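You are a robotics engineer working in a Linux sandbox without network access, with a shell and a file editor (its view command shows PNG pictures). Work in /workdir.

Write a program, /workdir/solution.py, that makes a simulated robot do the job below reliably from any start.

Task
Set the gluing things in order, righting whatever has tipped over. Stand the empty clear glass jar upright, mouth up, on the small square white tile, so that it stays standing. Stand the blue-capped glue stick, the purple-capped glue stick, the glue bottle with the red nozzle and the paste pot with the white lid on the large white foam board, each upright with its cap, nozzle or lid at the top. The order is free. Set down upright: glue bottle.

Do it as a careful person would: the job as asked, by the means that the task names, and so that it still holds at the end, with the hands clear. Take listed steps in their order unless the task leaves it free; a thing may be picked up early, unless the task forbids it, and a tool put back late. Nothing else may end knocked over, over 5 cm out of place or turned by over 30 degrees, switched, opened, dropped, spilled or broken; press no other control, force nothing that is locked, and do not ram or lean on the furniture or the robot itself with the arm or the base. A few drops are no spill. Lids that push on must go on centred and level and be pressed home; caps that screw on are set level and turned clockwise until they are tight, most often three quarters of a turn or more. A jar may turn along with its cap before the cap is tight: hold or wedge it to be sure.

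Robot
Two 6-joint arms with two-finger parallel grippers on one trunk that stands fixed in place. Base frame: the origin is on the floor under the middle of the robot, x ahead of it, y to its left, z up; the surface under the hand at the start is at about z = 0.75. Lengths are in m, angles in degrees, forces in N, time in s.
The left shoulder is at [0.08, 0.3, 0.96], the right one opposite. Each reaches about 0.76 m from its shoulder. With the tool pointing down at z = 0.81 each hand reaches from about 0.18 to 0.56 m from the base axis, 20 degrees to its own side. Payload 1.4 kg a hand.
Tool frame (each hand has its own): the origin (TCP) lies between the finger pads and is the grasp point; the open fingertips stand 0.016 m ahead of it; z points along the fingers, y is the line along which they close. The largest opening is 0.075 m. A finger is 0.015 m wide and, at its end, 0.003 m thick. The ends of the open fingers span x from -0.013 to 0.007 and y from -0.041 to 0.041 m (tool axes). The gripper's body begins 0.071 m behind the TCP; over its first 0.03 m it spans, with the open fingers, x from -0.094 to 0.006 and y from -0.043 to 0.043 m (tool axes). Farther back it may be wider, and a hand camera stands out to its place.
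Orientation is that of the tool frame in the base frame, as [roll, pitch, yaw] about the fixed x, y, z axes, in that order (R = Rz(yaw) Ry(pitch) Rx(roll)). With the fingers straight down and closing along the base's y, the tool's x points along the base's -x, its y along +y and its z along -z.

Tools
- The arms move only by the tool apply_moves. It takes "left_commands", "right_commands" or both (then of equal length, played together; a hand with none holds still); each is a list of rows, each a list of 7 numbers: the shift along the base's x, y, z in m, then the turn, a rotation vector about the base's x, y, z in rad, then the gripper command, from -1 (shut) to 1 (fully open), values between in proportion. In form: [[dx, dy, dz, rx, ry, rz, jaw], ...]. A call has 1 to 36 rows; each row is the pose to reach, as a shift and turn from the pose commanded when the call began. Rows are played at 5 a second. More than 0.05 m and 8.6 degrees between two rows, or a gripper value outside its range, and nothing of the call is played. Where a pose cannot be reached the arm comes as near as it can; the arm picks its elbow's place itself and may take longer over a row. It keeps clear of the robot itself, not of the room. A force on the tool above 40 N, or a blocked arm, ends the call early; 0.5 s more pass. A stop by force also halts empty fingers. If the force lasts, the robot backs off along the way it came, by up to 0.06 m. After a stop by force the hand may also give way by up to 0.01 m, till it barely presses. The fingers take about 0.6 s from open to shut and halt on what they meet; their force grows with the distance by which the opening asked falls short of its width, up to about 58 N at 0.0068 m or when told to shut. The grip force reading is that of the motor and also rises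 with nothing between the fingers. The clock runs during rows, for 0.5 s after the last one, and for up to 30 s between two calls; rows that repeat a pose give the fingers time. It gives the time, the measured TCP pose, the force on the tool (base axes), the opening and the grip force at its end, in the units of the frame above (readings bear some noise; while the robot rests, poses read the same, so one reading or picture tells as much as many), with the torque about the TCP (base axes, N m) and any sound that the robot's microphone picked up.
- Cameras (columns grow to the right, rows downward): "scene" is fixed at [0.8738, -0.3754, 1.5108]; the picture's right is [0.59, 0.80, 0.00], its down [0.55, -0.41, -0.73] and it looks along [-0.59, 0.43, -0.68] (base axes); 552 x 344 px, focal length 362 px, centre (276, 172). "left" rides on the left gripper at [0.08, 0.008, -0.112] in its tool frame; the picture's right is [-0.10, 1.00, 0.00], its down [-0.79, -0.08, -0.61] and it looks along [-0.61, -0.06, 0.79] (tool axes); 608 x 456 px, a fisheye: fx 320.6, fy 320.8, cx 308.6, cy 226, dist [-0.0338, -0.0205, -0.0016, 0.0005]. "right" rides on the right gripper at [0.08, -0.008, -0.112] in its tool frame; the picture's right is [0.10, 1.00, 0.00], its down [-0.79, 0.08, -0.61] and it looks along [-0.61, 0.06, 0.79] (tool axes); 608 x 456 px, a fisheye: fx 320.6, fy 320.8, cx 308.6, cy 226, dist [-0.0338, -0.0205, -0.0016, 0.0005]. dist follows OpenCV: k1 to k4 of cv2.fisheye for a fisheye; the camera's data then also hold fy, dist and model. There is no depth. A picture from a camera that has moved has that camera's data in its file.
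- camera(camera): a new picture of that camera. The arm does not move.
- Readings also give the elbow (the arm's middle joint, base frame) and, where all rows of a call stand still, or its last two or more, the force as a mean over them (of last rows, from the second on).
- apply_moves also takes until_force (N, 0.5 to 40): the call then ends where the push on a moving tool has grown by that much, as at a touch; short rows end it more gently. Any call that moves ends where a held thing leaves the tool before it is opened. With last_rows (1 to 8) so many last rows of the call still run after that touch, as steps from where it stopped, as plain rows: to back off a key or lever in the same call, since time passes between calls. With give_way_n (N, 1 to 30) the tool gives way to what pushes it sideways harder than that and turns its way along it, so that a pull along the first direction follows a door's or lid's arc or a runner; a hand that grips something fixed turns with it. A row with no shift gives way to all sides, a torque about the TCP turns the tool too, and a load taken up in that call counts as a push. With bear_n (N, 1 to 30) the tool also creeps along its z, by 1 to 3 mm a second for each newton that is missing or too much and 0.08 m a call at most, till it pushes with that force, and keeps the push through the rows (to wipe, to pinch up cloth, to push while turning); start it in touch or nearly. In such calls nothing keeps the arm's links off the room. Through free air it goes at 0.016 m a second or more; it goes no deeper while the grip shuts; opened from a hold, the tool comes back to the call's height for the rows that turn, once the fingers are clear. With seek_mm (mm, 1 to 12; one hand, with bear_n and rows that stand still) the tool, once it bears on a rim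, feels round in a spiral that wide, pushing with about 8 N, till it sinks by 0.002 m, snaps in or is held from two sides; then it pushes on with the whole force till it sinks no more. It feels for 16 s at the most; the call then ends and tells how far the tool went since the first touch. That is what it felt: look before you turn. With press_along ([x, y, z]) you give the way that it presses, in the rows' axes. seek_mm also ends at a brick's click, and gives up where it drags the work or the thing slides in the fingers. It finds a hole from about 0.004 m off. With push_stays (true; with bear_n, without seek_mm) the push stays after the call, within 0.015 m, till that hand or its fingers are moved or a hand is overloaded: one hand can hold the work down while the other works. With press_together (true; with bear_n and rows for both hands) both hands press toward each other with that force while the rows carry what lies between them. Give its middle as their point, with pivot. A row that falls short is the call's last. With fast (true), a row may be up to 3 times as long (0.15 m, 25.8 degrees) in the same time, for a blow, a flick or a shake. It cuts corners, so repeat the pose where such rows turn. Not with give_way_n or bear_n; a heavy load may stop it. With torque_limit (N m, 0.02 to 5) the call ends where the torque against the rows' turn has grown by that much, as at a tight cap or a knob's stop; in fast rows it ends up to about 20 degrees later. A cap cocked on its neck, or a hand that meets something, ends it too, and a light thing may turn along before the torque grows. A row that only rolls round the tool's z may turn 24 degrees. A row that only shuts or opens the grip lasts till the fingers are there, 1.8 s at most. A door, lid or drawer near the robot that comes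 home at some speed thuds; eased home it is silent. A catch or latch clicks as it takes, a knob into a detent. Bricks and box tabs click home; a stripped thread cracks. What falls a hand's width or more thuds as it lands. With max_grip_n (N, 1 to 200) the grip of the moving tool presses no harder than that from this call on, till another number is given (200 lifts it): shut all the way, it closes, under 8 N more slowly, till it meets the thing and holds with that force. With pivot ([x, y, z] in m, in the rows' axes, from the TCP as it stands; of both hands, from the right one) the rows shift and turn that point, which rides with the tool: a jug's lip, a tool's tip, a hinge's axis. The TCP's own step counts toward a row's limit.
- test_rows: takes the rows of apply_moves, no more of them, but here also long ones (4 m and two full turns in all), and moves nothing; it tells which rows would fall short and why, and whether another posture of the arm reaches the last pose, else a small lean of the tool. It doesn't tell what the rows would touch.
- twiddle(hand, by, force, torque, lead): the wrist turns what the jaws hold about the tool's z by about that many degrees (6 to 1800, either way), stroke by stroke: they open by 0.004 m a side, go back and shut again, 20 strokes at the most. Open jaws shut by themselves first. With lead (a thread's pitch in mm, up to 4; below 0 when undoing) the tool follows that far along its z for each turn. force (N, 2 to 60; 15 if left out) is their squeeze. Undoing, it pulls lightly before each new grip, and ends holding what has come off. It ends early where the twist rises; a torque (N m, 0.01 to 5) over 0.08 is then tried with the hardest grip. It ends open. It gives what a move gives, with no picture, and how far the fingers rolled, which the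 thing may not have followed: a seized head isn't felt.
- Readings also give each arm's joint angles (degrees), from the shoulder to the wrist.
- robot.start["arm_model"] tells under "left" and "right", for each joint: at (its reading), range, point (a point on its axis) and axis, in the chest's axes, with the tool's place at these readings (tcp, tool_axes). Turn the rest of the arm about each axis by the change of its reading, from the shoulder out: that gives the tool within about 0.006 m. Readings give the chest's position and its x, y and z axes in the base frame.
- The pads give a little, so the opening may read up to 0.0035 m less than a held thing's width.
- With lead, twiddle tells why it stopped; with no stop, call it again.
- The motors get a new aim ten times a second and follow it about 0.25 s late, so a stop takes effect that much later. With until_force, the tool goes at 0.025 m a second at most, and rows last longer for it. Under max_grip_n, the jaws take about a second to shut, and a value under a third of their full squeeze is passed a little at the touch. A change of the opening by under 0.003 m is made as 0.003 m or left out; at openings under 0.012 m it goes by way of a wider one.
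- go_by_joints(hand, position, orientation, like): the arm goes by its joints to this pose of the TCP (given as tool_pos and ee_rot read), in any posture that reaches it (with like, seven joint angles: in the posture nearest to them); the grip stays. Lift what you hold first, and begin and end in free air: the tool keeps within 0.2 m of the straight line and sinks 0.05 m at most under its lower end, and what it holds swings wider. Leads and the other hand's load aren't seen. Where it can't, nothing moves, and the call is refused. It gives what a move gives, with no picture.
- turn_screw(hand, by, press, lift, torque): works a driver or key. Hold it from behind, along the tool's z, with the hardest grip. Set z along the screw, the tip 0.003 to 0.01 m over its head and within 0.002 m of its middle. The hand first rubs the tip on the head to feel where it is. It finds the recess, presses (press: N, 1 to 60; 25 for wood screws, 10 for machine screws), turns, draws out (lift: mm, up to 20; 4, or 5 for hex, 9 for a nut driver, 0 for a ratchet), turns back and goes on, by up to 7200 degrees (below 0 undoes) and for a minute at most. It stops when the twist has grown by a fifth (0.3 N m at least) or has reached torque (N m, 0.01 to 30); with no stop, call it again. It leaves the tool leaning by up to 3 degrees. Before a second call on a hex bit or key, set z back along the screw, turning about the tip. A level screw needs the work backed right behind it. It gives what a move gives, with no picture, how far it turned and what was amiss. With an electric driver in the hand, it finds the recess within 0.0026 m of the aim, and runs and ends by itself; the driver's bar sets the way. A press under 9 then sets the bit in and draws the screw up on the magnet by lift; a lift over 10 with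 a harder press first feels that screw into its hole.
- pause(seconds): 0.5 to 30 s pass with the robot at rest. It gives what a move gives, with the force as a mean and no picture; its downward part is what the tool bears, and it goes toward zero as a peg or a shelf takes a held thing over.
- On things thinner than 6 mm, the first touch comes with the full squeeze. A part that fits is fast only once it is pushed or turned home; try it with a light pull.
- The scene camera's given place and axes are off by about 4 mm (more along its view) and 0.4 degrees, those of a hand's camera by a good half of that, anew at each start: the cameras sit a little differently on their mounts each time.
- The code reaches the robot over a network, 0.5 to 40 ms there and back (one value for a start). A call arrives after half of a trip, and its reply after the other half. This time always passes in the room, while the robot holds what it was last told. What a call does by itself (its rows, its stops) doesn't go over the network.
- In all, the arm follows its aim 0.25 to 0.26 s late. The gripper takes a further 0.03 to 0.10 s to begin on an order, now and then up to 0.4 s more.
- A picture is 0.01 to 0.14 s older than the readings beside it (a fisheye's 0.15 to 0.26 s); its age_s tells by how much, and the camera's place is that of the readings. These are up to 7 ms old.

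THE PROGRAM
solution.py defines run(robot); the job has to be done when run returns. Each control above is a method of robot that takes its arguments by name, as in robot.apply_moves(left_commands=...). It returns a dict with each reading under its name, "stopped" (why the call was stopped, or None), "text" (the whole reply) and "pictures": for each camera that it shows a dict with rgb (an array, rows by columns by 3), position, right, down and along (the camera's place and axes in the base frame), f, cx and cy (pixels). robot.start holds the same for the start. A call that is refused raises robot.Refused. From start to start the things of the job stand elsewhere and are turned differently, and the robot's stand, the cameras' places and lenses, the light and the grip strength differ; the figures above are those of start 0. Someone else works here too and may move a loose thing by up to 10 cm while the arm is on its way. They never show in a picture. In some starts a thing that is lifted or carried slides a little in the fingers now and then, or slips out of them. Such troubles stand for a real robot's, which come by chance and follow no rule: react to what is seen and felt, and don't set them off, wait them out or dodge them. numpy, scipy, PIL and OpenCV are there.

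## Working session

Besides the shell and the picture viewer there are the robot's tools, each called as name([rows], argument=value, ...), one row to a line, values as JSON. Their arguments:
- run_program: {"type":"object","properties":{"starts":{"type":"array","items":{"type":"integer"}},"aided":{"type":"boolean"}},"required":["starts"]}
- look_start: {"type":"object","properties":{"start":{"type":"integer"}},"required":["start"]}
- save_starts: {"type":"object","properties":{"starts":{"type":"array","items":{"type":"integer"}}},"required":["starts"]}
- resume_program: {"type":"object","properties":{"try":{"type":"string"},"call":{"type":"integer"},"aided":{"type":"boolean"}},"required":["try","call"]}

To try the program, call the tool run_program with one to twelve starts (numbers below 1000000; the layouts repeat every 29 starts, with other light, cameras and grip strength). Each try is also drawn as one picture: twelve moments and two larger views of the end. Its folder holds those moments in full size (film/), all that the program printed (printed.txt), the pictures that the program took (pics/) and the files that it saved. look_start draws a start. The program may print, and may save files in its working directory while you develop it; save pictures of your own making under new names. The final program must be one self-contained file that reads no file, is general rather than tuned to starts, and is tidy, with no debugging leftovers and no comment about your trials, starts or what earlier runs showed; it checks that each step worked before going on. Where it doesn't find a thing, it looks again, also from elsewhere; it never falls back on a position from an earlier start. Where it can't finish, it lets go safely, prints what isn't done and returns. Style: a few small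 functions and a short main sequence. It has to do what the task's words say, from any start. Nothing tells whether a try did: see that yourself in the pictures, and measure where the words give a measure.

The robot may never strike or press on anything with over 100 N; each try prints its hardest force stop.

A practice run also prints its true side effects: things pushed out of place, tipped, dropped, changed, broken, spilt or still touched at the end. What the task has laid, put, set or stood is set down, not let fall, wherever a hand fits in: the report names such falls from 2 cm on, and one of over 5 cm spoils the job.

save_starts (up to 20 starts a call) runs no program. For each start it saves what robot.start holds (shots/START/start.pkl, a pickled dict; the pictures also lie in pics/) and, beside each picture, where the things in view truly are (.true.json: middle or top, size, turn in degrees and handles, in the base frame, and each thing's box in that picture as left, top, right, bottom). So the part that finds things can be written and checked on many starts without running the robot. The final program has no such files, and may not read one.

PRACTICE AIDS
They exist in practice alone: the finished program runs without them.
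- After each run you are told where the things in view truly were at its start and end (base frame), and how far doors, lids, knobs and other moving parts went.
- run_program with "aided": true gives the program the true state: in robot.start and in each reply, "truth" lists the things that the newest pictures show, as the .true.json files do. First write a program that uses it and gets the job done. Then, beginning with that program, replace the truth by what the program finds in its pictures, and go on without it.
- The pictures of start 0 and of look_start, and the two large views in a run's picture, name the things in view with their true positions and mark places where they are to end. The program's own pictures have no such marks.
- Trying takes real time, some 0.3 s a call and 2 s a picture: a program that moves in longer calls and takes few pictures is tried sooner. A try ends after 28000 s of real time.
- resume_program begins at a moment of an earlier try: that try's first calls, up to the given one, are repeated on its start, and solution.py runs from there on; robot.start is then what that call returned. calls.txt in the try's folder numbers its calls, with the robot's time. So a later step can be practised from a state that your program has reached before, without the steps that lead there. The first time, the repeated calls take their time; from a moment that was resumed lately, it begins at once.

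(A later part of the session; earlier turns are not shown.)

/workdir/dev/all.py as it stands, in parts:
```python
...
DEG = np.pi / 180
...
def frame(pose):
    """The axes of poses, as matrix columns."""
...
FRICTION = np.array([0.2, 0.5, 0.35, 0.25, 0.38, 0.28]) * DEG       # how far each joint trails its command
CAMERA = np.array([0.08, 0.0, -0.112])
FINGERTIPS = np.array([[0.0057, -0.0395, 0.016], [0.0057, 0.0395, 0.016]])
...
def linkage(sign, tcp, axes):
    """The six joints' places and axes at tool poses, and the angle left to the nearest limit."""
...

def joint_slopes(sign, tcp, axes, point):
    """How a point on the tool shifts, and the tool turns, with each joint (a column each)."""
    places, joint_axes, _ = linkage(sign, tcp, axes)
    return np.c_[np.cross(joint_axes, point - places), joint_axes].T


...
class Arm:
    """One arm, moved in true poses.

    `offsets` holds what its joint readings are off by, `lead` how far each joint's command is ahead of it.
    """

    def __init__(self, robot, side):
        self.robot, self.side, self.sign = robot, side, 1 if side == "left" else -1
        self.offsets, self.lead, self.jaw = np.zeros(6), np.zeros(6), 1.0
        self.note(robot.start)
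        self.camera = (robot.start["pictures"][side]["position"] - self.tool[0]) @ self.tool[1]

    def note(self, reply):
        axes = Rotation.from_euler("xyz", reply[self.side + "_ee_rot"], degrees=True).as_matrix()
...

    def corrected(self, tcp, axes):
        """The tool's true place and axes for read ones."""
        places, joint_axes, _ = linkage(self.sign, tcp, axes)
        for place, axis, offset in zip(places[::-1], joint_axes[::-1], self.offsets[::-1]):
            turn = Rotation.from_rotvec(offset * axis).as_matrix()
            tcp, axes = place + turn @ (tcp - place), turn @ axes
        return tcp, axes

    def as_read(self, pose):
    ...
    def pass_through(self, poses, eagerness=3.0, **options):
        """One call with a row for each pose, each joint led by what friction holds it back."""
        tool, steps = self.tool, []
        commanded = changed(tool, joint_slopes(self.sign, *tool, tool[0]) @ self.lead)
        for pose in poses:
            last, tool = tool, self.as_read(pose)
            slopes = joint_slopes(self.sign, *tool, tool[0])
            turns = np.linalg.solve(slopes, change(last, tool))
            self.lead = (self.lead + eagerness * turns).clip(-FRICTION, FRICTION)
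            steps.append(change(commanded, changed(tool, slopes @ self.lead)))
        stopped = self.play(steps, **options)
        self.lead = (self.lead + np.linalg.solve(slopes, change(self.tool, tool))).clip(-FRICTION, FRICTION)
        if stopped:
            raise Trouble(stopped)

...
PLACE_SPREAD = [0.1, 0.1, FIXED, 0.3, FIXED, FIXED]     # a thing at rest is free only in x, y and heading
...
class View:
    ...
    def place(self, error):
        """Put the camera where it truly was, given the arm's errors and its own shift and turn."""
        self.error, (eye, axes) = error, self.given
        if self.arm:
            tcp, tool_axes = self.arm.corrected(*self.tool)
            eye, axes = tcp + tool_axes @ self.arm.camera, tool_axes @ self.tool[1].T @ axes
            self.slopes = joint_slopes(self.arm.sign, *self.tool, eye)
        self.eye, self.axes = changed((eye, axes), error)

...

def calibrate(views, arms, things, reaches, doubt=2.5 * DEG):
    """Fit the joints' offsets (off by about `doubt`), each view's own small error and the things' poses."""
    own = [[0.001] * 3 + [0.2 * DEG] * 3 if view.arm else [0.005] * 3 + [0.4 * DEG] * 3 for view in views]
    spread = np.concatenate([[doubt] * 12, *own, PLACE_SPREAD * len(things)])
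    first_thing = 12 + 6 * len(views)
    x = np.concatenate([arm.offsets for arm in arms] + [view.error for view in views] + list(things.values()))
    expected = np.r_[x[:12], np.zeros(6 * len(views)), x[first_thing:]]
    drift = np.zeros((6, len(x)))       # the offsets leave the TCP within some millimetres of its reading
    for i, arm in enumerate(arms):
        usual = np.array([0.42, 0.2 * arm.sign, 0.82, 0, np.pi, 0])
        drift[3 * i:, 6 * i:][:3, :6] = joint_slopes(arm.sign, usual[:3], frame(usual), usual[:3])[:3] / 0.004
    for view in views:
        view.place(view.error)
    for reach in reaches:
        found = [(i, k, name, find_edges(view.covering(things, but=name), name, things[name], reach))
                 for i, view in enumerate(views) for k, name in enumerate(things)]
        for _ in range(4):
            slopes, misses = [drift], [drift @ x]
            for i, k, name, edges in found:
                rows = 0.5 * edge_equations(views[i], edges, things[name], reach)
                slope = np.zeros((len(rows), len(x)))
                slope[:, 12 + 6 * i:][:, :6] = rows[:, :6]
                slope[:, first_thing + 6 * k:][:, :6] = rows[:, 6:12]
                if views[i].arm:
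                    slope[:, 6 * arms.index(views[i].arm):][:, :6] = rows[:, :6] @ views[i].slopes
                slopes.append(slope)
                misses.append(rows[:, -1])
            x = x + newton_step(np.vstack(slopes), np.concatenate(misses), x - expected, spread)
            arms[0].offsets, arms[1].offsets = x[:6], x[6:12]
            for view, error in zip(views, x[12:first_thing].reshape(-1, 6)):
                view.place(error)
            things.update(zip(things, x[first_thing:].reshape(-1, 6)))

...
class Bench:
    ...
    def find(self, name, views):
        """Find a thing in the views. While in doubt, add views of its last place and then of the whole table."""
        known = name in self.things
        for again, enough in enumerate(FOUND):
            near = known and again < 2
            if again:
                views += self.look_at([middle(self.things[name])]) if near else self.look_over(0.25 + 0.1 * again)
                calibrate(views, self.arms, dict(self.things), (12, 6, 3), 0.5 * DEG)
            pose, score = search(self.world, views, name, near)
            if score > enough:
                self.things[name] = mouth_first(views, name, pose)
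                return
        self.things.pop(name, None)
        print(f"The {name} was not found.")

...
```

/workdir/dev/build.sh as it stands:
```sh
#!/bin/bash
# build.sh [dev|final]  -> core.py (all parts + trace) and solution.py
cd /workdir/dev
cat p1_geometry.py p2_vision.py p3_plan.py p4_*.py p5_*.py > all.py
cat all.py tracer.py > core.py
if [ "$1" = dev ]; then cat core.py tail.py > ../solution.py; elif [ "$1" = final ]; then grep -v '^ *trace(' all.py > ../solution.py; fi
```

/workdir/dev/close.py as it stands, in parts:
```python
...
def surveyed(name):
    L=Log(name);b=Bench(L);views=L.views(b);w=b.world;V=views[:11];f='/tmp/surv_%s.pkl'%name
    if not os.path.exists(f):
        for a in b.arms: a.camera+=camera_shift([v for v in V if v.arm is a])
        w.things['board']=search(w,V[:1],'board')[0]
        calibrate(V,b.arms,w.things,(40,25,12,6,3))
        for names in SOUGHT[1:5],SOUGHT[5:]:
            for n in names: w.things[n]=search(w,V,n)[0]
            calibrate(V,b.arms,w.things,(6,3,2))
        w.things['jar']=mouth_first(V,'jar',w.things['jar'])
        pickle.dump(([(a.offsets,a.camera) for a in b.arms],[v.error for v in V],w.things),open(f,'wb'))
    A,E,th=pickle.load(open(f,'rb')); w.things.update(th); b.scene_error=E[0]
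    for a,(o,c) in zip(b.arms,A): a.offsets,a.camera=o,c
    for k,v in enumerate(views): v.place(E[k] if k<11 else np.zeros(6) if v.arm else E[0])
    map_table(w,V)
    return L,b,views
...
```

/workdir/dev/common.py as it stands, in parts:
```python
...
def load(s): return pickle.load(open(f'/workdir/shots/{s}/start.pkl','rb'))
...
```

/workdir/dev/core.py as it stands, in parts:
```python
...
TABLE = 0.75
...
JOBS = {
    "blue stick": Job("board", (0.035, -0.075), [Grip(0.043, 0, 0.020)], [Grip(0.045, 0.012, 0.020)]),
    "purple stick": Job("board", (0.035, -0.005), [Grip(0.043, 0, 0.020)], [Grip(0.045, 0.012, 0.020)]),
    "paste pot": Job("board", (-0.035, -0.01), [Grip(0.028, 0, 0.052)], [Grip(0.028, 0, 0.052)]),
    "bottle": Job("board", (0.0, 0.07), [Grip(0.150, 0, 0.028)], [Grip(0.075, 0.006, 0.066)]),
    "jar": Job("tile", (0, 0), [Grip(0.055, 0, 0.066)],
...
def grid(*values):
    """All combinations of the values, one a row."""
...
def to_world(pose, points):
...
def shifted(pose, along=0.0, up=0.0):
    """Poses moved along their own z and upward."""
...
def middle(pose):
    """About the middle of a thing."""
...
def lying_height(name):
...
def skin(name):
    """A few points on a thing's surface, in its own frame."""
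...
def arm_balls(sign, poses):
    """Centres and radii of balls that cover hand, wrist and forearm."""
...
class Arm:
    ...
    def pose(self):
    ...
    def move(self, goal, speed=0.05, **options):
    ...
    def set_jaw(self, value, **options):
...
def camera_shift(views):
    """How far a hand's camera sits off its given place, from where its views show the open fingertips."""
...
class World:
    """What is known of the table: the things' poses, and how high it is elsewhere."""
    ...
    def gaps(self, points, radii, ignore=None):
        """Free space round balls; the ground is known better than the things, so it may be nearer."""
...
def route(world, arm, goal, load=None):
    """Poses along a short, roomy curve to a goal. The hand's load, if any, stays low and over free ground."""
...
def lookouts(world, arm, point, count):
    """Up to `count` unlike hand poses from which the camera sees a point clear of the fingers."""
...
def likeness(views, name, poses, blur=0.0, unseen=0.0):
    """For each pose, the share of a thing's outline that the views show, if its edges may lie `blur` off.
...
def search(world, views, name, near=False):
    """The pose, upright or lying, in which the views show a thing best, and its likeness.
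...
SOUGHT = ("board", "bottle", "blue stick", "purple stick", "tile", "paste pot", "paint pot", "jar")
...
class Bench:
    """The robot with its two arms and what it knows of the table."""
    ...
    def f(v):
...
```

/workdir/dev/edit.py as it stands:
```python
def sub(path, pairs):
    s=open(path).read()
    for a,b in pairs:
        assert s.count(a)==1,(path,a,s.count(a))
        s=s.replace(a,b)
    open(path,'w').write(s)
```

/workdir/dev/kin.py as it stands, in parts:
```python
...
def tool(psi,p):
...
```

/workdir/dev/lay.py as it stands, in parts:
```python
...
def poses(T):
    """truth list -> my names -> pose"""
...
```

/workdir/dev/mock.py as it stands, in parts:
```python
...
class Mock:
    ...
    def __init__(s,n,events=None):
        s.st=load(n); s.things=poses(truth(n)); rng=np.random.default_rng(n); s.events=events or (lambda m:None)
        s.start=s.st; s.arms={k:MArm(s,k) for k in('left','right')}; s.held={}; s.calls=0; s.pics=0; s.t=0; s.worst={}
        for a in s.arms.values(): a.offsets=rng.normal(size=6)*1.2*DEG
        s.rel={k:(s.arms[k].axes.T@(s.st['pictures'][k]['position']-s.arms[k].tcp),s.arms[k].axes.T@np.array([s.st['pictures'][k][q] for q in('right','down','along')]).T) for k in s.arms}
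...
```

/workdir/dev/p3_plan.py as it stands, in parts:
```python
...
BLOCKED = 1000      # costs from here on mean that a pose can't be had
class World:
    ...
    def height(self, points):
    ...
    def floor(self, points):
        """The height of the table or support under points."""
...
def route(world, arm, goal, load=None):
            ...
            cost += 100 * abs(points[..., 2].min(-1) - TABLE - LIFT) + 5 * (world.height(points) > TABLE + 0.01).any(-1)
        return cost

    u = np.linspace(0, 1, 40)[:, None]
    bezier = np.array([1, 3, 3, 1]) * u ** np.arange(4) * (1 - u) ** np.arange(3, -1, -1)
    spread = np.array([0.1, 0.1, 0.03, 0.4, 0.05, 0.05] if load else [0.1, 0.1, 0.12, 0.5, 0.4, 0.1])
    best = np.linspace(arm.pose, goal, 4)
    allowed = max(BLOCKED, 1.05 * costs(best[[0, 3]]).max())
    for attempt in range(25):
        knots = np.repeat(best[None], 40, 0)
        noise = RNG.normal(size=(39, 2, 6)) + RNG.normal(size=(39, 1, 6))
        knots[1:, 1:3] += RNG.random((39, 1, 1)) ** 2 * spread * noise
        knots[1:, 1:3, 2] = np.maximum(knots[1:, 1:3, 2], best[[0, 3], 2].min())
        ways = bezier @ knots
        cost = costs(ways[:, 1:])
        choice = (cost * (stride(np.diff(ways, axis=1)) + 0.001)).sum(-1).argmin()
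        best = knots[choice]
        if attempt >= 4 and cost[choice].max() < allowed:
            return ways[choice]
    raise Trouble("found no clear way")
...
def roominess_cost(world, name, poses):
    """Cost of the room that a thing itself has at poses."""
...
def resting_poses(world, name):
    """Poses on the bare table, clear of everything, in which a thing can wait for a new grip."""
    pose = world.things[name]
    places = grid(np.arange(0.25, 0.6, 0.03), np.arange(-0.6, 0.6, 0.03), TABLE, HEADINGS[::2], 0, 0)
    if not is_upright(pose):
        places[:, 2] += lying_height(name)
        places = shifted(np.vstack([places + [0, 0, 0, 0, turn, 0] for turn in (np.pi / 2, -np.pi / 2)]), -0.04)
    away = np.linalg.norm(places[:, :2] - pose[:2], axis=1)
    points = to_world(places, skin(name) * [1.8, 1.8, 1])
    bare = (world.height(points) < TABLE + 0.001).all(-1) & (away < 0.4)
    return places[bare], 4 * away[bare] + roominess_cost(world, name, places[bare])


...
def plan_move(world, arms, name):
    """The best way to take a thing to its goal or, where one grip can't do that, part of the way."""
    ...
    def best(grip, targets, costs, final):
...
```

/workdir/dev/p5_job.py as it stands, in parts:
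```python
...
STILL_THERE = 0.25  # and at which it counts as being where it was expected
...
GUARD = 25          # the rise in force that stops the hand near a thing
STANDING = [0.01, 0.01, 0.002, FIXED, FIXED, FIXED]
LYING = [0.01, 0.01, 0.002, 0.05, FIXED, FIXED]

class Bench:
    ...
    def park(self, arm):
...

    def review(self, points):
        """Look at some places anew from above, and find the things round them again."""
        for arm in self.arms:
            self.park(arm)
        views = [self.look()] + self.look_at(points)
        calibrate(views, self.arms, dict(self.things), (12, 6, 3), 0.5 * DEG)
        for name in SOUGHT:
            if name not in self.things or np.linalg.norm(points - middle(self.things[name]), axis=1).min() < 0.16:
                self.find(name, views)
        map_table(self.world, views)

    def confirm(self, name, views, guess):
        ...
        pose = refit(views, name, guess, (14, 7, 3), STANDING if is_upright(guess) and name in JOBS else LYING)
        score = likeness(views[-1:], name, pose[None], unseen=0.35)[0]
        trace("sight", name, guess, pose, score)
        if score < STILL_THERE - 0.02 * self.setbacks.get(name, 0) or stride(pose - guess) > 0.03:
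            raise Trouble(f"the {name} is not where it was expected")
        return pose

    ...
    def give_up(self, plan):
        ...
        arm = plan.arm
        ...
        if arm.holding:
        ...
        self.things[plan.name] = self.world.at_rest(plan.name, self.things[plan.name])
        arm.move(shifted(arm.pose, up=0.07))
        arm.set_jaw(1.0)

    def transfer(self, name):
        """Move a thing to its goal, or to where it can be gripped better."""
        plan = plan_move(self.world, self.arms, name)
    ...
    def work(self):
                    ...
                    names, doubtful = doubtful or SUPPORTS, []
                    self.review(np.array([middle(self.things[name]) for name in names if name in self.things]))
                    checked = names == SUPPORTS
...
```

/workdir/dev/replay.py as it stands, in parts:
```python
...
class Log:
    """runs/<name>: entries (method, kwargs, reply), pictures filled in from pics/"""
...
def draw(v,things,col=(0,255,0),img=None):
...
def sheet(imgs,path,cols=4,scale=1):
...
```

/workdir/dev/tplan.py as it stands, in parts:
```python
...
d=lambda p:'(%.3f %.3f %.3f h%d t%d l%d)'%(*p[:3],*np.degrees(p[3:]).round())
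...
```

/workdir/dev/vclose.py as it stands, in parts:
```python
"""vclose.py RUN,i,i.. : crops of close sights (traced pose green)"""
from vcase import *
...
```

```bash
cd /workdir/dev; mkdir -p old/ctx6; cp p?_*.py old/ctx6/; python - <<'EOF'
from edit import sub
sub('p1_geometry.py',[
('''def joint_slopes(sign, tcp, axes, point):
    """How a point on the tool shifts, and the tool turns, with each joint (a column each)."""
    places, joint_axes, _ = linkage(sign, tcp, axes)
    return np.c_[np.cross(joint_axes, point - places), joint_axes].T
''','''def pivots(sign, tcp, axes):
    """The places and axes about which an arm may be off: its mount's x and y, then its joints."""
    places, joint_axes, _ = linkage(sign, tcp, axes)
    return places[[0, 0, *range(6)]], np.r_[np.eye(3)[:2], joint_axes]


def pivot_slopes(sign, tcp, axes, point):
    """How a point on the tool shifts, and the tool turns, with each pivot (a column each)."""
    places, pivot_axes = pivots(sign, tcp, axes)
    return np.c_[np.cross(pivot_axes, point - places), pivot_axes].T
'''),
('''CAMERA = np.array''','''OFFSET_SPREAD = np.array([0.5, 0.6, 0.5, 0.5, 0.4, 3, 2, 3]) * DEG      # how far off each pivot may read
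CAMERA = np.array'''),
('''    `offsets` holds what its joint readings are off by, `lead` how far each joint's command is ahead of it.
    """
''','''    `offsets` holds what its pivots are off by, `lead` how far each joint's command is ahead of it.
    The TCP's place in the home pose is the datum at which the readings hold.
    """
'''),
('''        self.offsets, self.lead, self.jaw = np.zeros(6), np.zeros(6), 1.0
        self.note(robot.start)
''','''        self.note(robot.start)
        self.home, self.lead, self.jaw = self.tool, np.zeros(6), 1.0
        self.adjust(np.zeros(8))
'''),
('''    def corrected(self, tcp, axes):
        """The tool's true place and axes for read ones."""
        places, joint_axes, _ = linkage(self.sign, tcp, axes)
        for place, axis, offset in zip(places[::-1], joint_axes[::-1], self.offsets[::-1]):
            turn = Rotation.from_rotvec(offset * axis).as_matrix()
            tcp, axes = place + turn @ (tcp - place), turn @ axes
        return tcp, axes
''','''    def adjust(self, offsets):
        self.offsets, self.datum = offsets, 0
        self.datum = self.corrected(*self.home)[0] - self.home[0]

    def corrected(self, tcp, axes):
        """The tool's true place and axes for read ones."""
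        places, pivot_axes = pivots(self.sign, tcp, axes)
        turns = Rotation.from_rotvec(self.offsets[:, None] * pivot_axes).as_matrix()
        for place, turn in zip(places[::-1], turns[::-1]):
            tcp, axes = place + turn @ (tcp - place), turn @ axes
        return tcp - self.datum, axes
'''),
('joint_slopes(self.sign, *tool, tool[0]) @ self.lead','pivot_slopes(self.sign, *tool, tool[0])[:, 2:] @ self.lead'),
('slopes = joint_slopes(self.sign, *tool, tool[0])\n','slopes = pivot_slopes(self.sign, *tool, tool[0])[:, 2:]\n'),
])
sub('p2_vision.py',[
('''            self.slopes = joint_slopes(self.arm.sign, *self.tool, eye)
''','''            self.slopes = pivot_slopes(self.arm.sign, *self.tool, eye + self.arm.datum)
            self.slopes[:3] -= pivot_slopes(self.arm.sign, *self.arm.home, self.arm.home[0])[:3]
'''),
('''def calibrate(views, arms, things, reaches, doubt=2.5 * DEG):
    """Fit the joints' offsets (off by about `doubt`), each view's own small error and the things' poses."""''',
'''def calibrate(views, arms, things, reaches, doubt=1.0):
    """Fit the arms' offsets (to `doubt` times their spread), each view's own small error and the things' poses."""'''),
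('''[[doubt] * 12, *own, PLACE_SPREAD * len(things)])
    first_thing = 12 + 6 * len(views)''','''[doubt * OFFSET_SPREAD] * 2 + own + [PLACE_SPREAD] * len(things))
    first_thing = 16 + 6 * len(views)'''),
('''    expected = np.r_[x[:12], np.zeros(6 * len(views)), x[first_thing:]]
    drift = np.zeros((6, len(x)))       # the offsets leave the TCP within some millimetres of its reading
    for i, arm in enumerate(arms):
        usual = np.array([0.42, 0.2 * arm.sign, 0.82, 0, np.pi, 0])
        drift[3 * i:, 6 * i:][:3, :6] = joint_slopes(arm.sign, usual[:3], frame(usual), usual[:3])[:3] / 0.004
''','''    expected = np.r_[x[:16] * (doubt < 1), np.zeros(6 * len(views)), x[first_thing:]]
'''),
('slopes, misses = [drift], [drift @ x]','slopes, misses = [], []'),
('slope[:, 12 + 6 * i:]','slope[:, 16 + 6 * i:]'),
('slope[:, 6 * arms.index(views[i].arm):][:, :6]','slope[:, 8 * arms.index(views[i].arm):][:, :8]'),
('''            arms[0].offsets, arms[1].offsets = x[:6], x[6:12]
            for view, error in zip(views, x[12:first_thing].reshape(-1, 6)):''','''            for arm, offsets in zip(arms, x[:16].reshape(2, 8)):
                arm.adjust(offsets)
            for view, error in zip(views, x[16:first_thing].reshape(-1, 6)):'''),
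])
import re
s=open('p5_job.py').read().replace('(12, 6, 3), 0.5 * DEG)','(12, 6, 3), 0.3)'); open('p5_job.py','w').write(s)
s=open('close.py').read().replace('a.offsets,a.camera=o,c','a.adjust(o); a.camera=c'); open('close.py','w').write(s)
s=open('mock.py').read().replace('a.offsets=rng.normal(size=6)*1.2*DEG','a.adjust(rng.normal(size=8)*OFFSET_SPREAD*0.8)'); open('mock.py','w').write(s)
EOF
./build.sh; grep -n joint_slopes all.py; rm /tmp/surv_*.pkl
cat > tsurv.py <<'EOF'
"""survey calibration against the free fits (made with the old calibration, stored as absolute poses)"""
from close import *
np.set_printoptions(precision=1,suppress=True,linewidth=220)
run=sys.argv[1]; L=Log(run); L.views=(lambda f:lambda b:f(b,sorted(L.files)[10]+1))(L.views)
import close; close.Log=lambda n:L
L,b,views=surveyed(run); w=b.world; F=pickle.load(open('/tmp/free_%s.pkl'%run,'rb')); E=[];O=[]
for e in F:
    if e['good']>40 and e['rms']<0.62:
        a=b.arms[e['side']=='right']; tcp,R=a.corrected(*e['tool']); eye=tcp+R@a.camera
        if e['eye'][2]<1.0: E.append(e['eye']+e['err'][:3]-eye); O.append(e['err'][:3])
E=np.array(E)*1e3;O=np.array(O)*1e3
th=np.array([(w.things[n]-L.truth0[n])[:2]*1e3 for n in w.things])
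print(run,'things mean',th.mean(0),'max',abs(th).max(0),'| eye new med',np.median(abs(E),0),'p90',np.percentile(abs(E),90,axis=0),'old',np.median(abs(O),0),np.percentile(abs(O),90,axis=0))
EOF
ls /tmp/free_* | sed 's/.*free_//;s/.pkl//' | xargs -P2 -n1 python tsurv.py
```

```text
011_start1 things mean [-2.3  6.4] max [2.8 8.5] | eye new med [2.4 1.4 1.4] p90 [ 6.1 12.5  3.4] old [7.5 2.1 2. ] [10.8  3.2  6.2]
011_start3 things mean [0.9 0.8] max [1.7 1.6] | eye new med [1.1 1.8 2.8] p90 [1.8 3.7 4.1] old [7.5 1.9 2.7] [10.5  3.   4.9]
011_start4 things mean [ 0.6 -0.3] max [1.9 1.2] | eye new med [1.1 2.1 1.2] p90 [5.7 4.5 2.5] old [2.1 1.5 1.4] [6.2 4.9 3.4]
011_start6 things mean [0.6 1.1] max [1.6 2. ] | eye new med [1.4 0.6 1.6] p90 [7.7 3.  2.8] old [2.5 2.2 1.6] [9.1 8.1 3.3]
012_start0 things mean [0.3 0.5] max [1.3 1.9] | eye new med [1.2 2.2 1.3] p90 [6.3 4.1 3. ] old [2.4 4.1 0.8] [3.6 5.3 1.7]
012_start1 things mean [-2.3  6.6] max [2.8 8.9] | eye new med [2.6 1.4 1.2] p90 [ 4.2 11.7  3.4] old [6.3 1.8 1.7] [9.6 3.4 7.1]
012_start5 things mean [-0.3  0. ] max [1.7 1.4] | eye new med [1.4 1.2 1. ] p90 [4.  3.6 2.3] old [6.4 0.9 0.8] [7.3 4.3 2.1]
012_start6 things mean [0.8 1.1] max [2.1 2. ] | eye new med [2.2 1.2 1.5] p90 [7.5 3.8 3. ] old [3.  2.6 2.1] [9.6 9.9 3.2]
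012_start7 things mean [ 0.5 -0.5] max [1.2 1.9] | eye new med [1.8 2.  1.7] p90 [3.3 4.  2.5] old [10.9  6.   2.7] [16.8 10.2  5.2]
013_start1 things mean [-2.4  6.5] max [2.9 8.7] | eye new med [3.9 1.3 2.2] p90 [6.  4.4 3.5] old [7.6 2.3 2.4] [9.7 4.  6.3]
013_start10 things mean [ 1.3 -0.8] max [2.7 1.5] | eye new med [2.1 2.1 1.6] p90 [3.7 5.2 3.5] old [3.7 3.3 1.9] [6.7 5.1 5.2]
013_start11 things mean [ 1.5 -0.3] max [2.5 0.8] | eye new med [1.7 0.9 1.2] p90 [2.6 1.7 3.6] old [13.   5.4  5. ] [20.2  7.8  8.3]
013_start13 things mean [0.7 0.7] max [1.2 1.6] | eye new med [1.1 1.4 0.7] p90 [6.2 2.9 2.5] old [3.6 1.4 1.3] [10.4  3.3  2.1]
013_start14 things mean [1.1 3.3] max [2.2 4.1] | eye new med [3.4 1.4 1.8] p90 [5.7 5.6 5. ] old [9.6 1.2 2.6] [11.4  4.   5.7]
013_start15 things mean [0.5 0.2] max [1.2 0.8] | eye new med [1.8 1.9 0.9] p90 [3.1 3.5 2.5] old [12.5  2.7  0.9] [14.6  5.4  4.1]
```

```bash
cd /workdir/dev; cat > t6.py <<'EOF'
from close import *
np.set_printoptions(precision=2,suppress=True,linewidth=220)
run=sys.argv[1]; L=Log(run); b=Bench(L); V=L.views(b,sorted(L.files)[10]+1); w=b.world
for a in b.arms: s=camera_shift([v for v in V if v.arm is a]); a.camera+=s; print('cam',s*1e3)
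w.things['board']=search(w,V[:1],'board')[0]
def show(): print([a.offsets/DEG for a in b.arms],'scene',V[0].error[:3]*1e3,V[0].error[3:]/DEG,'\n   ',*[(w.things[n]-L.truth0[n])[:2]*1e3 for n in w.things])
show();calibrate(V,b.arms,w.things,(40,25,12,6,3));show()
for names in SOUGHT[1:5],SOUGHT[5:]:
    for n in names: w.things[n]=search(w,V,n)[0]
    calibrate(V,b.arms,w.things,(6,3,2));show()
print(np.array([np.r_[v.error[:3]*1e3,v.error[3:]/DEG] for v in V]))
sheet([draw(v,w.things) for v in V],'c.png',4,0.8)
EOF
python t6.py 013_start1
```

```text
cam [2.85 0.35 0.83]
cam [-0.6   1.03  2.21]
[array([0., 0., 0., 0., 0., 0., 0., 0.]), array([0., 0., 0., 0., 0., 0., 0., 0.])] scene [0. 0. 0.] [0. 0. 0.] 
    [-0.98 -0.58]
[array([ 0.39,  0.41,  0.4 ,  0.61,  0.01,  4.75, -0.84,  2.79]), array([-0.39, -0.13, -0.29,  0.13,  0.04,  1.43,  2.55,  2.29])] scene [-1.13 -0.79 -0.28] [ 0.13  0.08 -0.03] 
    [-3.1   2.41]
[array([ 0.3 , -0.08,  0.52,  0.93, -0.14,  5.12, -1.07,  3.01]), array([-0.34, -0.14, -0.37,  0.06,  0.03,  1.35,  2.83,  2.21])] scene [-0.47  4.56  1.18] [0.17 0.15 0.04] 
    [-3.02  4.8 ] [-2.96  6.99] [-1.72  4.82] [-2.9   5.28] [-2.93  8.04]
[array([ 0.29, -0.16,  0.47,  1.07, -0.19,  5.06, -1.06,  2.96]), array([-0.4 , -0.12, -0.41,  0.16,  0.  ,  1.3 ,  2.79,  2.31])] scene [-0.9   6.33  1.97] [0.16 0.15 0.12] 
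    [-2.86  4.49] [-2.69  6.26] [-1.61  4.39] [-2.62  4.75] [-2.63  7.64] [-2.62  7.11] [-2.4   8.35] [-1.66  8.74]
[[-0.9   6.33  1.97  0.16  0.15  0.12]
 [ 0.38  0.3   0.23  0.1  -0.11  0.17]
 [-0.4  -0.74 -0.35  0.02  0.08 -0.12]
 [ 0.1   0.24  0.41  0.16 -0.12  0.09]
 [ 0.19 -0.97 -0.02 -0.12 -0.01 -0.08]
 [ 0.17 -1.49  0.08 -0.34 -0.01  0.  ]
 [ 0.24  0.46 -0.01  0.09 -0.06 -0.  ]
 [ 0.12 -0.3  -0.45 -0.09 -0.04 -0.04]
 [ 0.19  0.13  0.14 -0.04 -0.06 -0.09]
 [-0.34  1.05  0.03  0.17  0.07  0.21]
 [-0.61  1.07 -0.26  0.22  0.12  0.01]]
```

View /workdir/view/c.png

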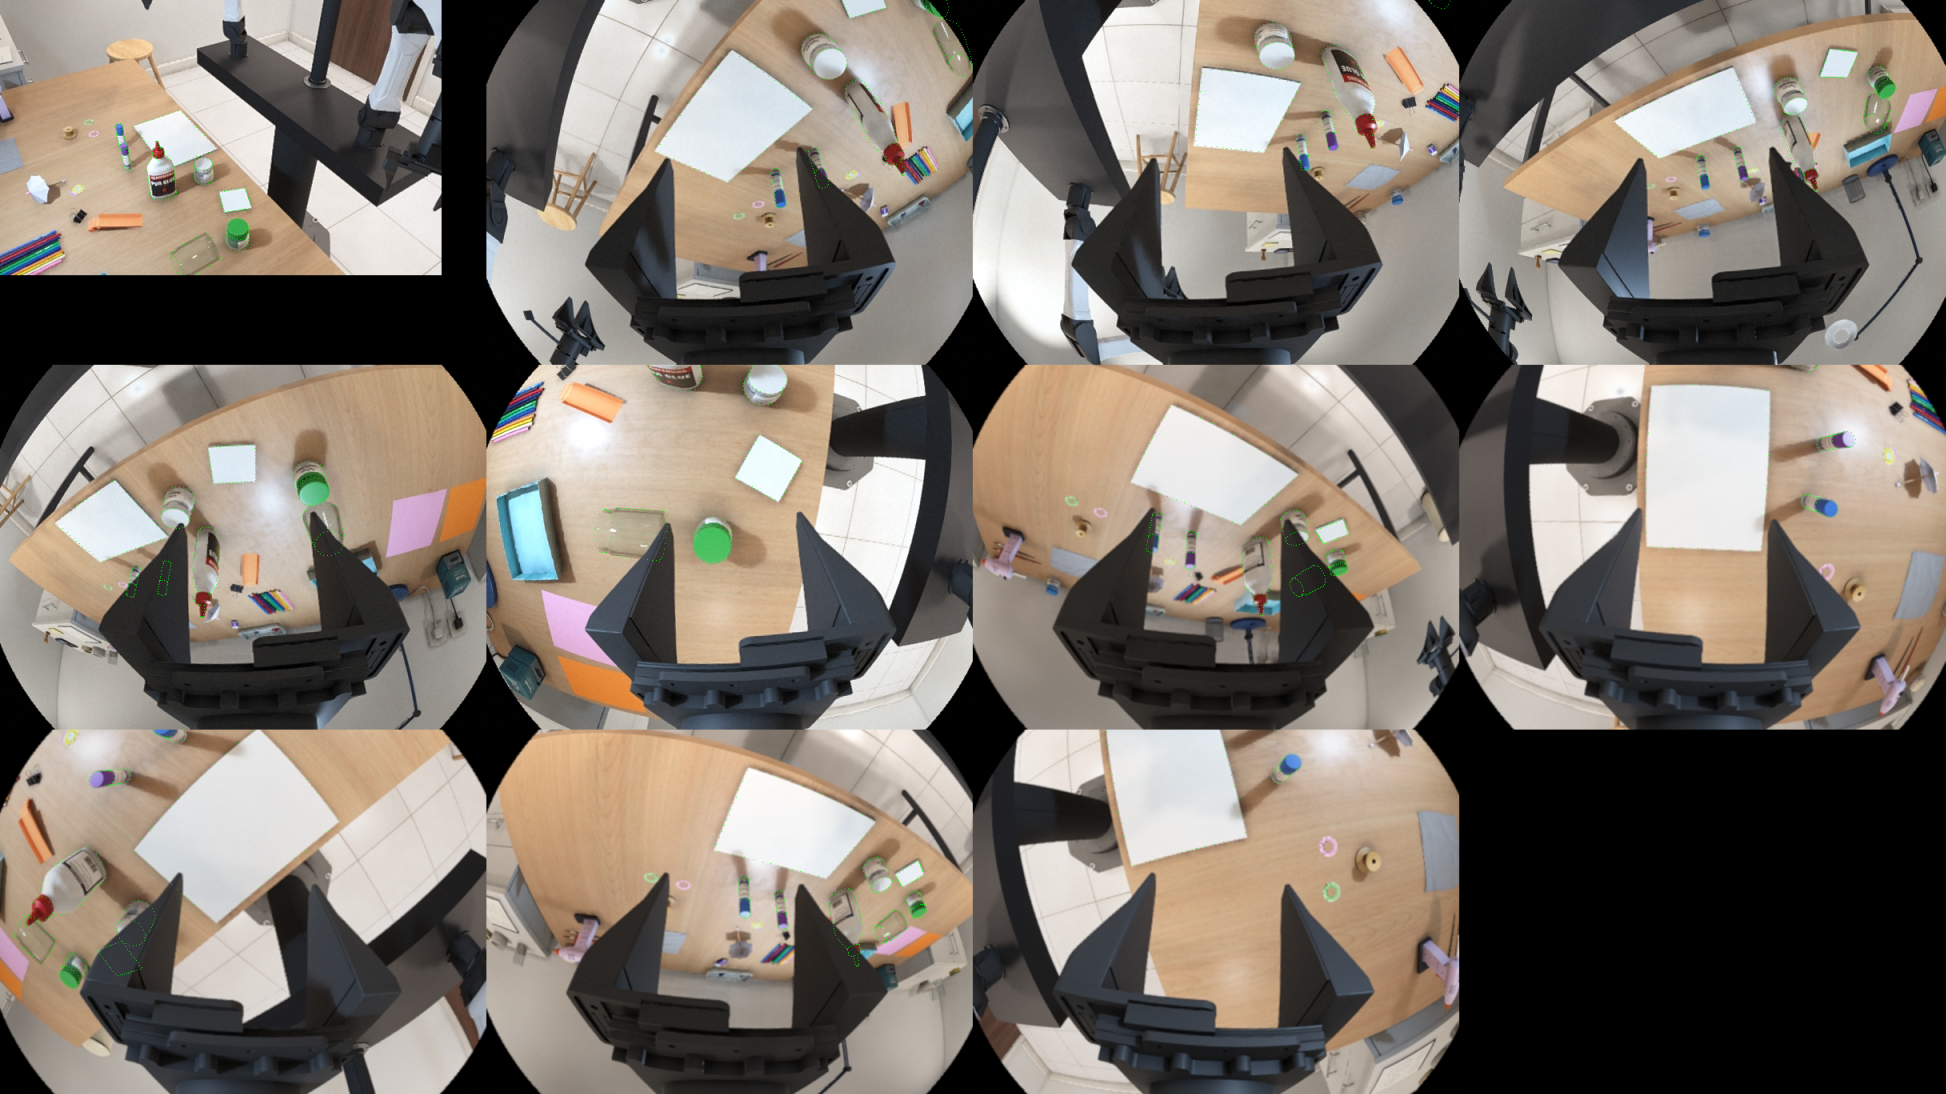

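```bash
cd /workdir/dev; python - <<'EOF'
from edit import sub
sub('p5_job.py',[
('STANDING = [0.01, 0.01, 0.002,','STANDING = [0.01, 0.01, 0.003,'),
('LYING = [0.01, 0.01, 0.002,','LYING = [0.01, 0.01, 0.003,'),
('''        score = likeness(views[-1:], name, pose[None], unseen=0.35)[0]
''','''        score = likeness(views[-1:], name, pose[None], blur=0.002, unseen=0.35)[0]
        trust = 0.06 * (len(views) - 1) + 0.02 * self.setbacks.get(name, 0)
'''),
('score < STILL_THERE - 0.02 * self.setbacks.get(name, 0) or','score + trust < STILL_THERE or'),
])
EOF
python story.py 013_start14 285 375 | grep -v -e settle | cut -c1-150 | head -40; python calls.py 013_start14 296 350 | cut -c1-170
```

```text
315 TROUBLE found no clear way
345 TROUBLE found no clear way
298 21 cmd [ 72.7 -17.8  -0.4] at [387.  225.2 995.1] q [ 17.5  10.   89.7  71.2  86.2 -60.1] F [-0.3 -0.2 -0.8] 0.0747 
299 20 cmd [ 10.  -40.8  30.6] at [ 398.8  184.  1019.9] q [  33.7    9.2   90.8   73.7  107.5 -100.9] F [-0.6  0.6 -3.2] 0.0747 
302 31 cmd [-118.4   70.1    1.7] at [ 280.4  253.5 1027. ] q [ -0.2 -21.3 112.4  75.5  59.4 -83. ] F [ 3.4 -1.   1.9] 0.0747 
303 30 cmd [-3.1 49.9 -3.4] at [ 276.4  303.5 1022.9] q [  1.  -21.5 112.   72.3 104.7  54.7] F [-3.8 -1.4 -4.3] 0.0747 
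304 30 cmd [146.  -51.2   4.3] at [ 422.3  251.8 1028.9] q [-8.8 11.7 87.3 75.6 68.  97.7] F [-1.  -1.2  1.2] 0.0747 
307 22 cmd [-82.8 267.5  -0.6] at [ 341.5  518.8 1026.4] q [-42.   -6.1 105.3  46.5  92.7  49. ] F [2.6 0.8 1.3] 0.0747 
308 21 cmd [-53.2  48.6  -3.6] at [ 286.8  568.  1023.3] q [-52.6   2.7  93.5  57.8  78.7 -20.4] F [-2.1 -1.2 -2.2] 0.0747 
309 29 cmd [-12.2 417.  -29.2] at [ 277.3 -154.7  997.1] q [ 35.3 -14.9 114.2  56.6  92.7   1. ] F [-1.3 -3.  -2.4] 0.0745 
312 22 cmd [101.6  17.1   5.9] at [ 377.2 -134.9 1004.1] q [24.4  9.2 89.1 65.6 95.9 55.8] F [-3.5 -0.6 -1.5] 0.0745 
313 21 cmd [-5.6  0.1 24.3] at [ 374.5 -134.7 1025.4] q [12.5  7.5 91.9 72.7 71.7 99.3] F [3.7 1.2 1.6] 0.0745 
316 36 cmd [ -83.4 -437.2   -1.1] at [ 289.2 -570.7 1027.9] q [-50.8   2.2  93.2  57.3  81.7 -23.9] F [-0.7  3.4 -2.1] 0.0745 
319 21 cmd [  42.4 -268.4  -17.9] at [ 327.8  300.2 1004.7] q [ -7.4 -22.3 121.   48.2  73.1 -19.5] F [-4.8  1.5 -4.4] 0.0747 
320 21 cmd [ -15.4 -309.6  -10. ] at [313.8  -8.8 997. ] q [49.3 16.5 82.2 58.4 84.6 -8.9] F [-3.2  4.9 -2.1] 0.0747 
323 14 cmd [-19.3 209.3  30.2] at [ 293.1  200.1 1024.1] q [  6.5 -19.1 114.6  64.2  51.7 -61.6] F [-1.8 -1.7 -2.6] 0.0747 
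326 21 cmd [ 21.3  41.8 -29.7] at [315.1 239.7 995.8] q [ 12.  -13.9 113.7  57.1  87.4  -2. ] F [-2.5 -0.1 -1.9] 0.0747 
329 22 cmd [ 25.9 -21.7   2.5] at [340.6 220.  997.9] q [ 20.5  -6.6 107.1  62.6  85.1 -59.7] F [-1.5  1.8 -0.6] 0.0747 
330 22 cmd [ 58.5 -35.8  22.6] at [ 399.3  184.3 1021.6] q [  33.4    8.8   90.8   73.5  107.2 -101.3] F [-3.   2.4 -1.2] 0.0747 
333 29 cmd [-44.9  81.1   4.3] at [ 356.5  264.6 1025. ] q [ 10.7   2.3  91.3  76.9  83.8 -60.6] F [ 0.  -1.5 -0.8] 0.0747 
334 29 cmd [ 7.7 99.1  5.4] at [ 362.8  362.8 1030.8] q [-12.8  -2.7  95.8  67.9  99.8  51.7] F [-2.7  1.1 -2.8] 0.0747 
335 28 cmd [  56.9 -114.5   -7.2] at [ 419.7  251.7 1026.6] q [-8.7 11.3 88.2 75.5 68.3 98. ] F [-1.2  1.   0.6] 0.0747 
338 36 cmd [-132.5  317.7   -0.9] at [ 287.7  565.7 1023. ] q [-52.4   2.9  93.2  58.4  78.4 -20.6] F [0.9 0.2 0.7] 0.0747 
339 29 cmd [-12.6 417.7 -30.7] at [ 277.4 -156.4  995.6] q [ 34.9 -15.1 114.8  56.3  92.3   0.4] F [-1.5 -2.1 -2.9] 0.0745 
342 22 cmd [54.  -2.6 13.5] at [ 329.5 -157.4 1008.8] q [ 25.3  -8.1 106.9  59.1  98.1  58.5] F [-3.6 -1.2 -2.8] 0.0745 
343 21 cmd [45.4 23.5 15.7] at [ 374.4 -134.8 1025.7] q [12.5  7.1 92.4 72.2 71.7 99. ] F [ 0.9 -0.9  1.4] 0.0745 
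346 36 cmd [ -84.9 -437.1    2.8] at [ 290.1 -569.2 1028.3] q [-50.6   2.4  92.8  57.8  81.3 -24.5] F [-1.   2.1 -0.6] 0.0745 
349 21 cmd [  46.4 -289.3  -11.2] at [ 331.3  278.2 1008.6] q [  0.7 -23.  120.9  46.7  80.5 -12.2] F [-0.9  1.8 -0.8] 0.0747 
350 21 cmd [ -20.9 -288.4  -15.6] at [313.8  -8.6 997.2] q [49.2 16.7 82.  58.7 84.3 -8.8] F [-2.6  4.5 -3. ] 0.0747 
```

```bash
cd /workdir/dev; ./build.sh; cat > troute.py <<'EOF'
from replay import *
class A:
    def __init__(s,sign): s.sign=sign
rng=np.random.default_rng(int(sys.argv[1])); fails=[];n=0;t=time.time();W=World();T=[]
while n<700:
    a=A(rng.choice([-1,1])); park=np.array([0.28,0.56*a.sign,1.02,0.5*a.sign,155*DEG,0]); a.pose=park
    pts=[np.array([rng.uniform(.28,.62),rng.uniform(-.15,.4)*a.sign,0.78]) for _ in range(2)]
    for g in [p for q in pts for p in lookouts(W,a,q,3)]+[park]:
        n+=1; t0=time.time()
        try: route(W,a,g)
        except Trouble: fails.append((a.sign,a.pose,g))
        T.append(time.time()-t0); a.pose=g+rng.normal(size=6)*[.002,.002,.002,.005,.005,.005]
print(len(fails),n,np.percentile(T,[50,90,99]))
for s,p,g in fails[:8]: print(s,d(p),d(g),linkage(s,p[:3],frame(p))[2]/DEG,linkage(s,g[:3],frame(g))[2]/DEG)
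EOF
python troute.py 0 & python troute.py 1; wait
```

```text
0 700 [0.02720618 0.03215888 0.05552601]
0 700 [0.02965796 0.03268809 0.05710061]
```

```bash
cd /workdir/dev; cat > t6.py <<'EOF'
from close import *
run='013_start14'; L=Log(run); L.views=(lambda f:lambda b:f(b,sorted(L.files)[10]+1))(L.views)
import close; close.Log=lambda n:L
L,b,views=surveyed(run); a=b.arms[1]; W=World(); pt=middle(b.things['board']); print(pt)
P=lookouts(W,a,pt,3)
for p in P: print(d(p),linkage(-1,p[:3],frame(p))[2]/DEG)
a.note(L.log[313][2]); print(d(a.pose))
for k in range(10):
    try: route(W,a,P[2]); print('ok',end=' ')
    except Trouble: print('fail',end=' ')
w=np.linspace(a.pose,P[2],20); print(np.c_[w[:,3]/DEG,linkage(-1,w[:,:3],frame(w))[2]/DEG,W.gaps(*arm_balls(-1,w)).min(-1)*1e3].round(1))
EOF
python t6.py
```

```text
[ 0.38062899 -0.10083345  0.79400004]
(0.279 -0.160 0.992 h30 t160 l0) 28.533246379919742
(0.381 -0.138 1.021 h-90 t200 l0) 11.906329325818577
(0.349 -0.082 1.021 h150 t200 l0) 9.95497253455367
(0.380 -0.140 1.022 h-90 t200 l0)
ok ok ok ok ok ok fail ok ok ok [[-90.1  11.7  77.9]
 [-77.5   5.8  77.9]
 [-64.9  -0.5  77.9]
 [-52.2  -7.1  77.8]
 [-39.6 -13.9  77.8]
 [-26.9 -21.3  77.8]
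 [-14.3 -30.9  77.8]
 [ -1.7 -37.8  77.7]
 [ 11.  -38.3  77.7]
 [ 23.6 -38.6  77.7]
 [ 36.2 -38.7  77.6]
 [ 48.9 -38.5  77.6]
 [ 61.5 -38.   77.6]
 [ 74.2 -37.2  77.6]
 [ 86.8 -24.6  77.5]
 [ 99.4 -16.7  77.5]
 [112.1  -9.6  77.5]
 [124.7  -2.8  77.4]
 [137.4   3.7  77.4]
 [150.   10.   77.4]]
```

```bash
cd /workdir/dev; python - <<'EOF'
from edit import sub
sub('p3_plan.py',[
('''    for attempt in range(25):
        knots''','''    for attempt in range(25):
        if attempt == 10 and not load:
            best[1:3] = 0.36, 0.3 * arm.sign, 1.05, 0, 160 * DEG, 0
        knots'''),
('''    return places[bare], 4 * away[bare] + roominess_cost(world, name, places[bare])
''','''    places, away = places[bare], away[bare]
    surroundings = world.height(shifted(places, 0.044)[:, None, :3] + grid(*[np.linspace(-0.1, 0.1, 7)] * 2, 0))
    return places, 4 * away + 10 * (surroundings > TABLE + 0.01).mean(-1) + roominess_cost(world, name, places)
'''),
])
sub('p5_job.py',[
('''    def review(self, points):
        """Look at some places anew from above, and find the things round them again."""
        for arm in self.arms:
            self.park(arm)
''','''    def review(self, names):
        """Look at some things anew from above, and find them, their neighbours and any lost things again."""
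        points = [middle(self.things[name]) for name in names if name in self.things]
        for arm in self.arms:
            self.park(arm)
'''),
('''np.linalg.norm(points - middle(self.things[name]), axis=1).min() < 0.16:''','''any(np.linalg.norm(point - middle(self.things[name])) < 0.16 for point in points):'''),
('''self.review(np.array([middle(self.things[name]) for name in names if name in self.things]))''','self.review(names)'),
('''        arm.move(shifted(arm.pose, up=0.07))
        arm.set_jaw(1.0)
''','''        try:
            arm.move(shifted(arm.pose, up=0.07))
        finally:
            arm.set_jaw(1.0)
'''),
])
EOF
./build.sh; python t6.py | head -6 | tail -1 | cut -c1-50
cat > tfeas.py <<'EOF'
"""plans in logged worlds: the jar as it lies, and things fallen at random"""
from close import *
def world(run):
    L=Log(run); L.views=(lambda f:lambda b:f(b,sorted(L.files)[10]+1))(L.views)
    import close; close.Log=lambda n:L
    return surveyed(run)
def chain(w,arms,n):
    out=[]
    for k in range(3):
        p=plan_move(w,arms,n); out.append(p)
        if p.cost>=BLOCKED: break
        w.things[n]=p.target
        if p.final: break
    return out
if __name__=='__main__':
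  run=sys.argv[1]; L,b,views=world(run); w=b.world; rng=np.random.default_rng(int(run.split('start')[1])); th0=dict(w.things)
  for n in list(JOBS)[:4]: chain(w,b.arms,n)
  done=dict(w.things); P=chain(w,b.arms,'jar')
  print(run,'jar',[(p.arm.side[0],round(p.cost,1),d(p.target),round(p.tilt/DEG)) for p in P])
  if len(sys.argv)>2:
   for k,n in enumerate(list(JOBS)):
    res=[]
    for t in range(int(sys.argv[2])):
        w.things.update(th0); w.things.update({m:done[m] for m in list(JOBS)[:k]})
        goal=done[n] if n!='jar' else th0['tile']
        for _ in range(50):
            u=rng.random()**2; q=np.r_[(1-u)*middle(th0[n])[:2]+u*goal[:2]+rng.normal(size=2)*0.03,0,rng.random()*7,np.pi/2,0]; q[2]=w.floor(q[None,:3])[0]+lying_height(n); q=shifted(q,-0.04)
            if w.gaps(to_world(q,skin(n))+[0,0,0.002],0,n).min()>0: break
        w.things[n]=q; P=chain(w,b.arms,n); res.append('X' if P[-1].cost>=BLOCKED else str(len(P)) if P[-1].final else '?')
        if res[-1]=='X' and len(sys.argv)>3: print('     ',n,d(q),len(P),round(P[-1].cost))
    print('   ',n,''.join(res))
EOF
ls /tmp/surv_* | sed 's/.*surv_//;s/.pkl//' | grep -v -e 011_start1 -e 012_start1 -e 011_start6 | xargs -P2 -I{} python tfeas.py {} 6 1
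```

```text
ok ok ok ok ok fail fail fail ok fail [[-90.1  11.
011_start4 jar [('l', np.float64(12.6), '(0.470 0.351 0.783 h105 t90 l0)', 65), ('l', np.float64(5.0), '(0.368 0.231 0.756 h-75 t0 l0)', 125)]
    blue stick 221212
    purple stick 222222
      paste pot (0.430 -0.215 0.781 h111 t90 l0) 1 2050
    paste pot 2X2112
      bottle (0.585 -0.011 0.774 h129 t90 l0) 1 1838
    bottle 11212X
      jar (0.444 0.270 0.783 h297 t90 l0) 1 1602
      jar (0.529 0.271 0.783 h253 t90 l0) 1 1983
    jar X1121X
011_start3 jar [('l', np.float64(11.8), '(0.450 0.039 0.783 h-75 t90 l0)', 65), ('r', np.float64(4.6), '(0.448 0.090 0.756 h60 t0 l0)', 125)]
      blue stick (0.506 -0.374 0.760 h64 t90 l0) 1 1685
    blue stick 1X2221
    purple stick 222222
    paste pot 222112
    bottle 221211
    jar 122111
012_start5 jar [('l', np.float64(18.3), '(0.480 0.009 0.783 h-75 t90 l0)', 50), ('r', np.float64(4.2), '(0.552 0.125 0.756 h60 t0 l0)', 125)]
    blue stick 122222
    purple stick 221211
    paste pot 221122
      bottle (0.327 -0.142 0.779 h75 t90 l0) 1 1185
    bottle 2222X2
      jar (0.719 0.068 0.783 h87 t90 l0) 1 1318
    jar 12212X
012_start0 jar [('l', np.float64(11.9), '(0.450 0.099 0.783 h-75 t90 l0)', 65), ('r', np.float64(4.9), '(0.345 0.174 0.756 h75 t0 l0)', 125)]
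    blue stick 212122
      purple stick (0.581 -0.151 0.760 h136 t90 l0) 1 1685
    purple stick 222X22
    paste pot 212212
    bottle 122112
      jar (0.390 0.208 0.783 h347 t90 l0) 1 1575
      jar (0.423 0.163 0.783 h138 t90 l0) 1 1635
    jar 1X11X2
012_start6 jar [('l', np.float64(12.3), '(0.410 0.351 0.783 h105 t90 l0)', 70), ('l', np.float64(4.8), '(0.337 0.221 0.756 h-75 t0 l0)', 125)]
      blue stick (0.585 -0.341 0.760 h150 t90 l0) 1 1684
    blue stick X12212
    purple stick 121221
      paste pot (0.393 -0.170 0.781 h214 t90 l0) 1 1237
      paste pot (0.378 -0.005 0.776 h313 t90 l0) 1 1613
      paste pot (0.425 -0.065 0.776 h105 t90 l0) 1 1788
    paste pot 2X2X2X
      bottle (0.403 -0.109 0.779 h294 t90 l0) 1 1443
    bottle X22212
      jar (0.428 0.280 0.783 h222 t90 l0) 1 1634
      jar (0.389 0.214 0.783 h34 t90 l0) 1 1530
    jar X1X121
012_start7 jar [('l', np.float64(12.1), '(0.480 0.069 0.783 h-75 t90 l0)', 65), ('r', np.float64(4.6), '(0.275 0.248 0.756 h90 t0 l0)', 125)]
    blue stick 221122
    purple stick 221222
    paste pot 122222
    bottle 111211
      jar (0.324 0.258 0.783 h327 t90 l0) 1 1487
    jar 122X11
013_start1 jar [('l', np.float64(11.6), '(0.440 0.381 0.783 h105 t90 l0)', 65), ('l', np.float64(4.3), '(0.412 0.213 0.756 h-60 t0 l0)', 125)]
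    blue stick 221222
    purple stick 121222
    paste pot 222222
      bottle (0.569 0.068 0.774 h235 t90 l0) 1 1430
    bottle 1211X1
    jar 221211
013_start10 jar [('l', np.float64(11.9), '(0.410 0.411 0.783 h105 t90 l0)', 65), ('l', np.float64(4.9), '(0.390 0.255 0.756 h60 t0 l0)', 125)]
    blue stick 122222
    purple stick 221121
      paste pot (0.405 -0.105 0.781 h137 t90 l0) 1 1484
    paste pot 1222X2
    bottle 112222
    jar 121212
013_start11 jar [('l', np.float64(11.9), '(0.420 0.261 0.783 h75 t90 l0)', 65), ('l', np.float64(5.0), '(0.322 0.206 0.756 h-75 t0 l0)', 125)]
    blue stick 222122
      purple stick (0.376 -0.265 0.765 h7 t90 l0) 1 1825
    purple stick 2222X1
      paste pot (0.426 0.048 0.776 h236 t90 l0) 1 2000
      paste pot (0.360 -0.236 0.781 h76 t90 l0) 1 1828
    paste pot X222X2
    bottle 112222
    jar 211222
013_start13 jar [('l', np.float64(12.4), '(0.450 0.231 0.783 h75 t90 l0)', 65), ('l', np.float64(5.1), '(0.475 0.078 0.756 h-60 t0 l0)', 120)]
    blue stick 122222
    purple stick 222122
    paste pot 222222
    bottle 212121
    jar 111222
013_start14 jar [('l', np.float64(11.4), '(0.440 0.381 0.783 h105 t90 l0)', 70), ('l', np.float64(4.3), '(0.432 0.217 0.756 h30 t0 l0)', 125)]
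    blue stick 212112
      purple stick (0.506 0.005 0.760 h302 t90 l0) 1 1687
    purple stick 2X1112
    paste pot 222222
      bottle (0.577 0.077 0.774 h199 t90 l0) 1 1407
    bottle 2X2111
    jar 211121
013_start15 jar [('l', np.float64(11.5), '(0.480 0.069 0.783 h-75 t90 l0)', 65), ('r', np.float64(4.6), '(0.324 0.170 0.756 h75 t0 l0)', 125)]
    blue stick 222122
      purple stick (0.542 -0.200 0.760 h348 t90 l0) 1 1773
    purple stick 22X221
    paste pot 111212
    bottle 111111
    jar 212111
```

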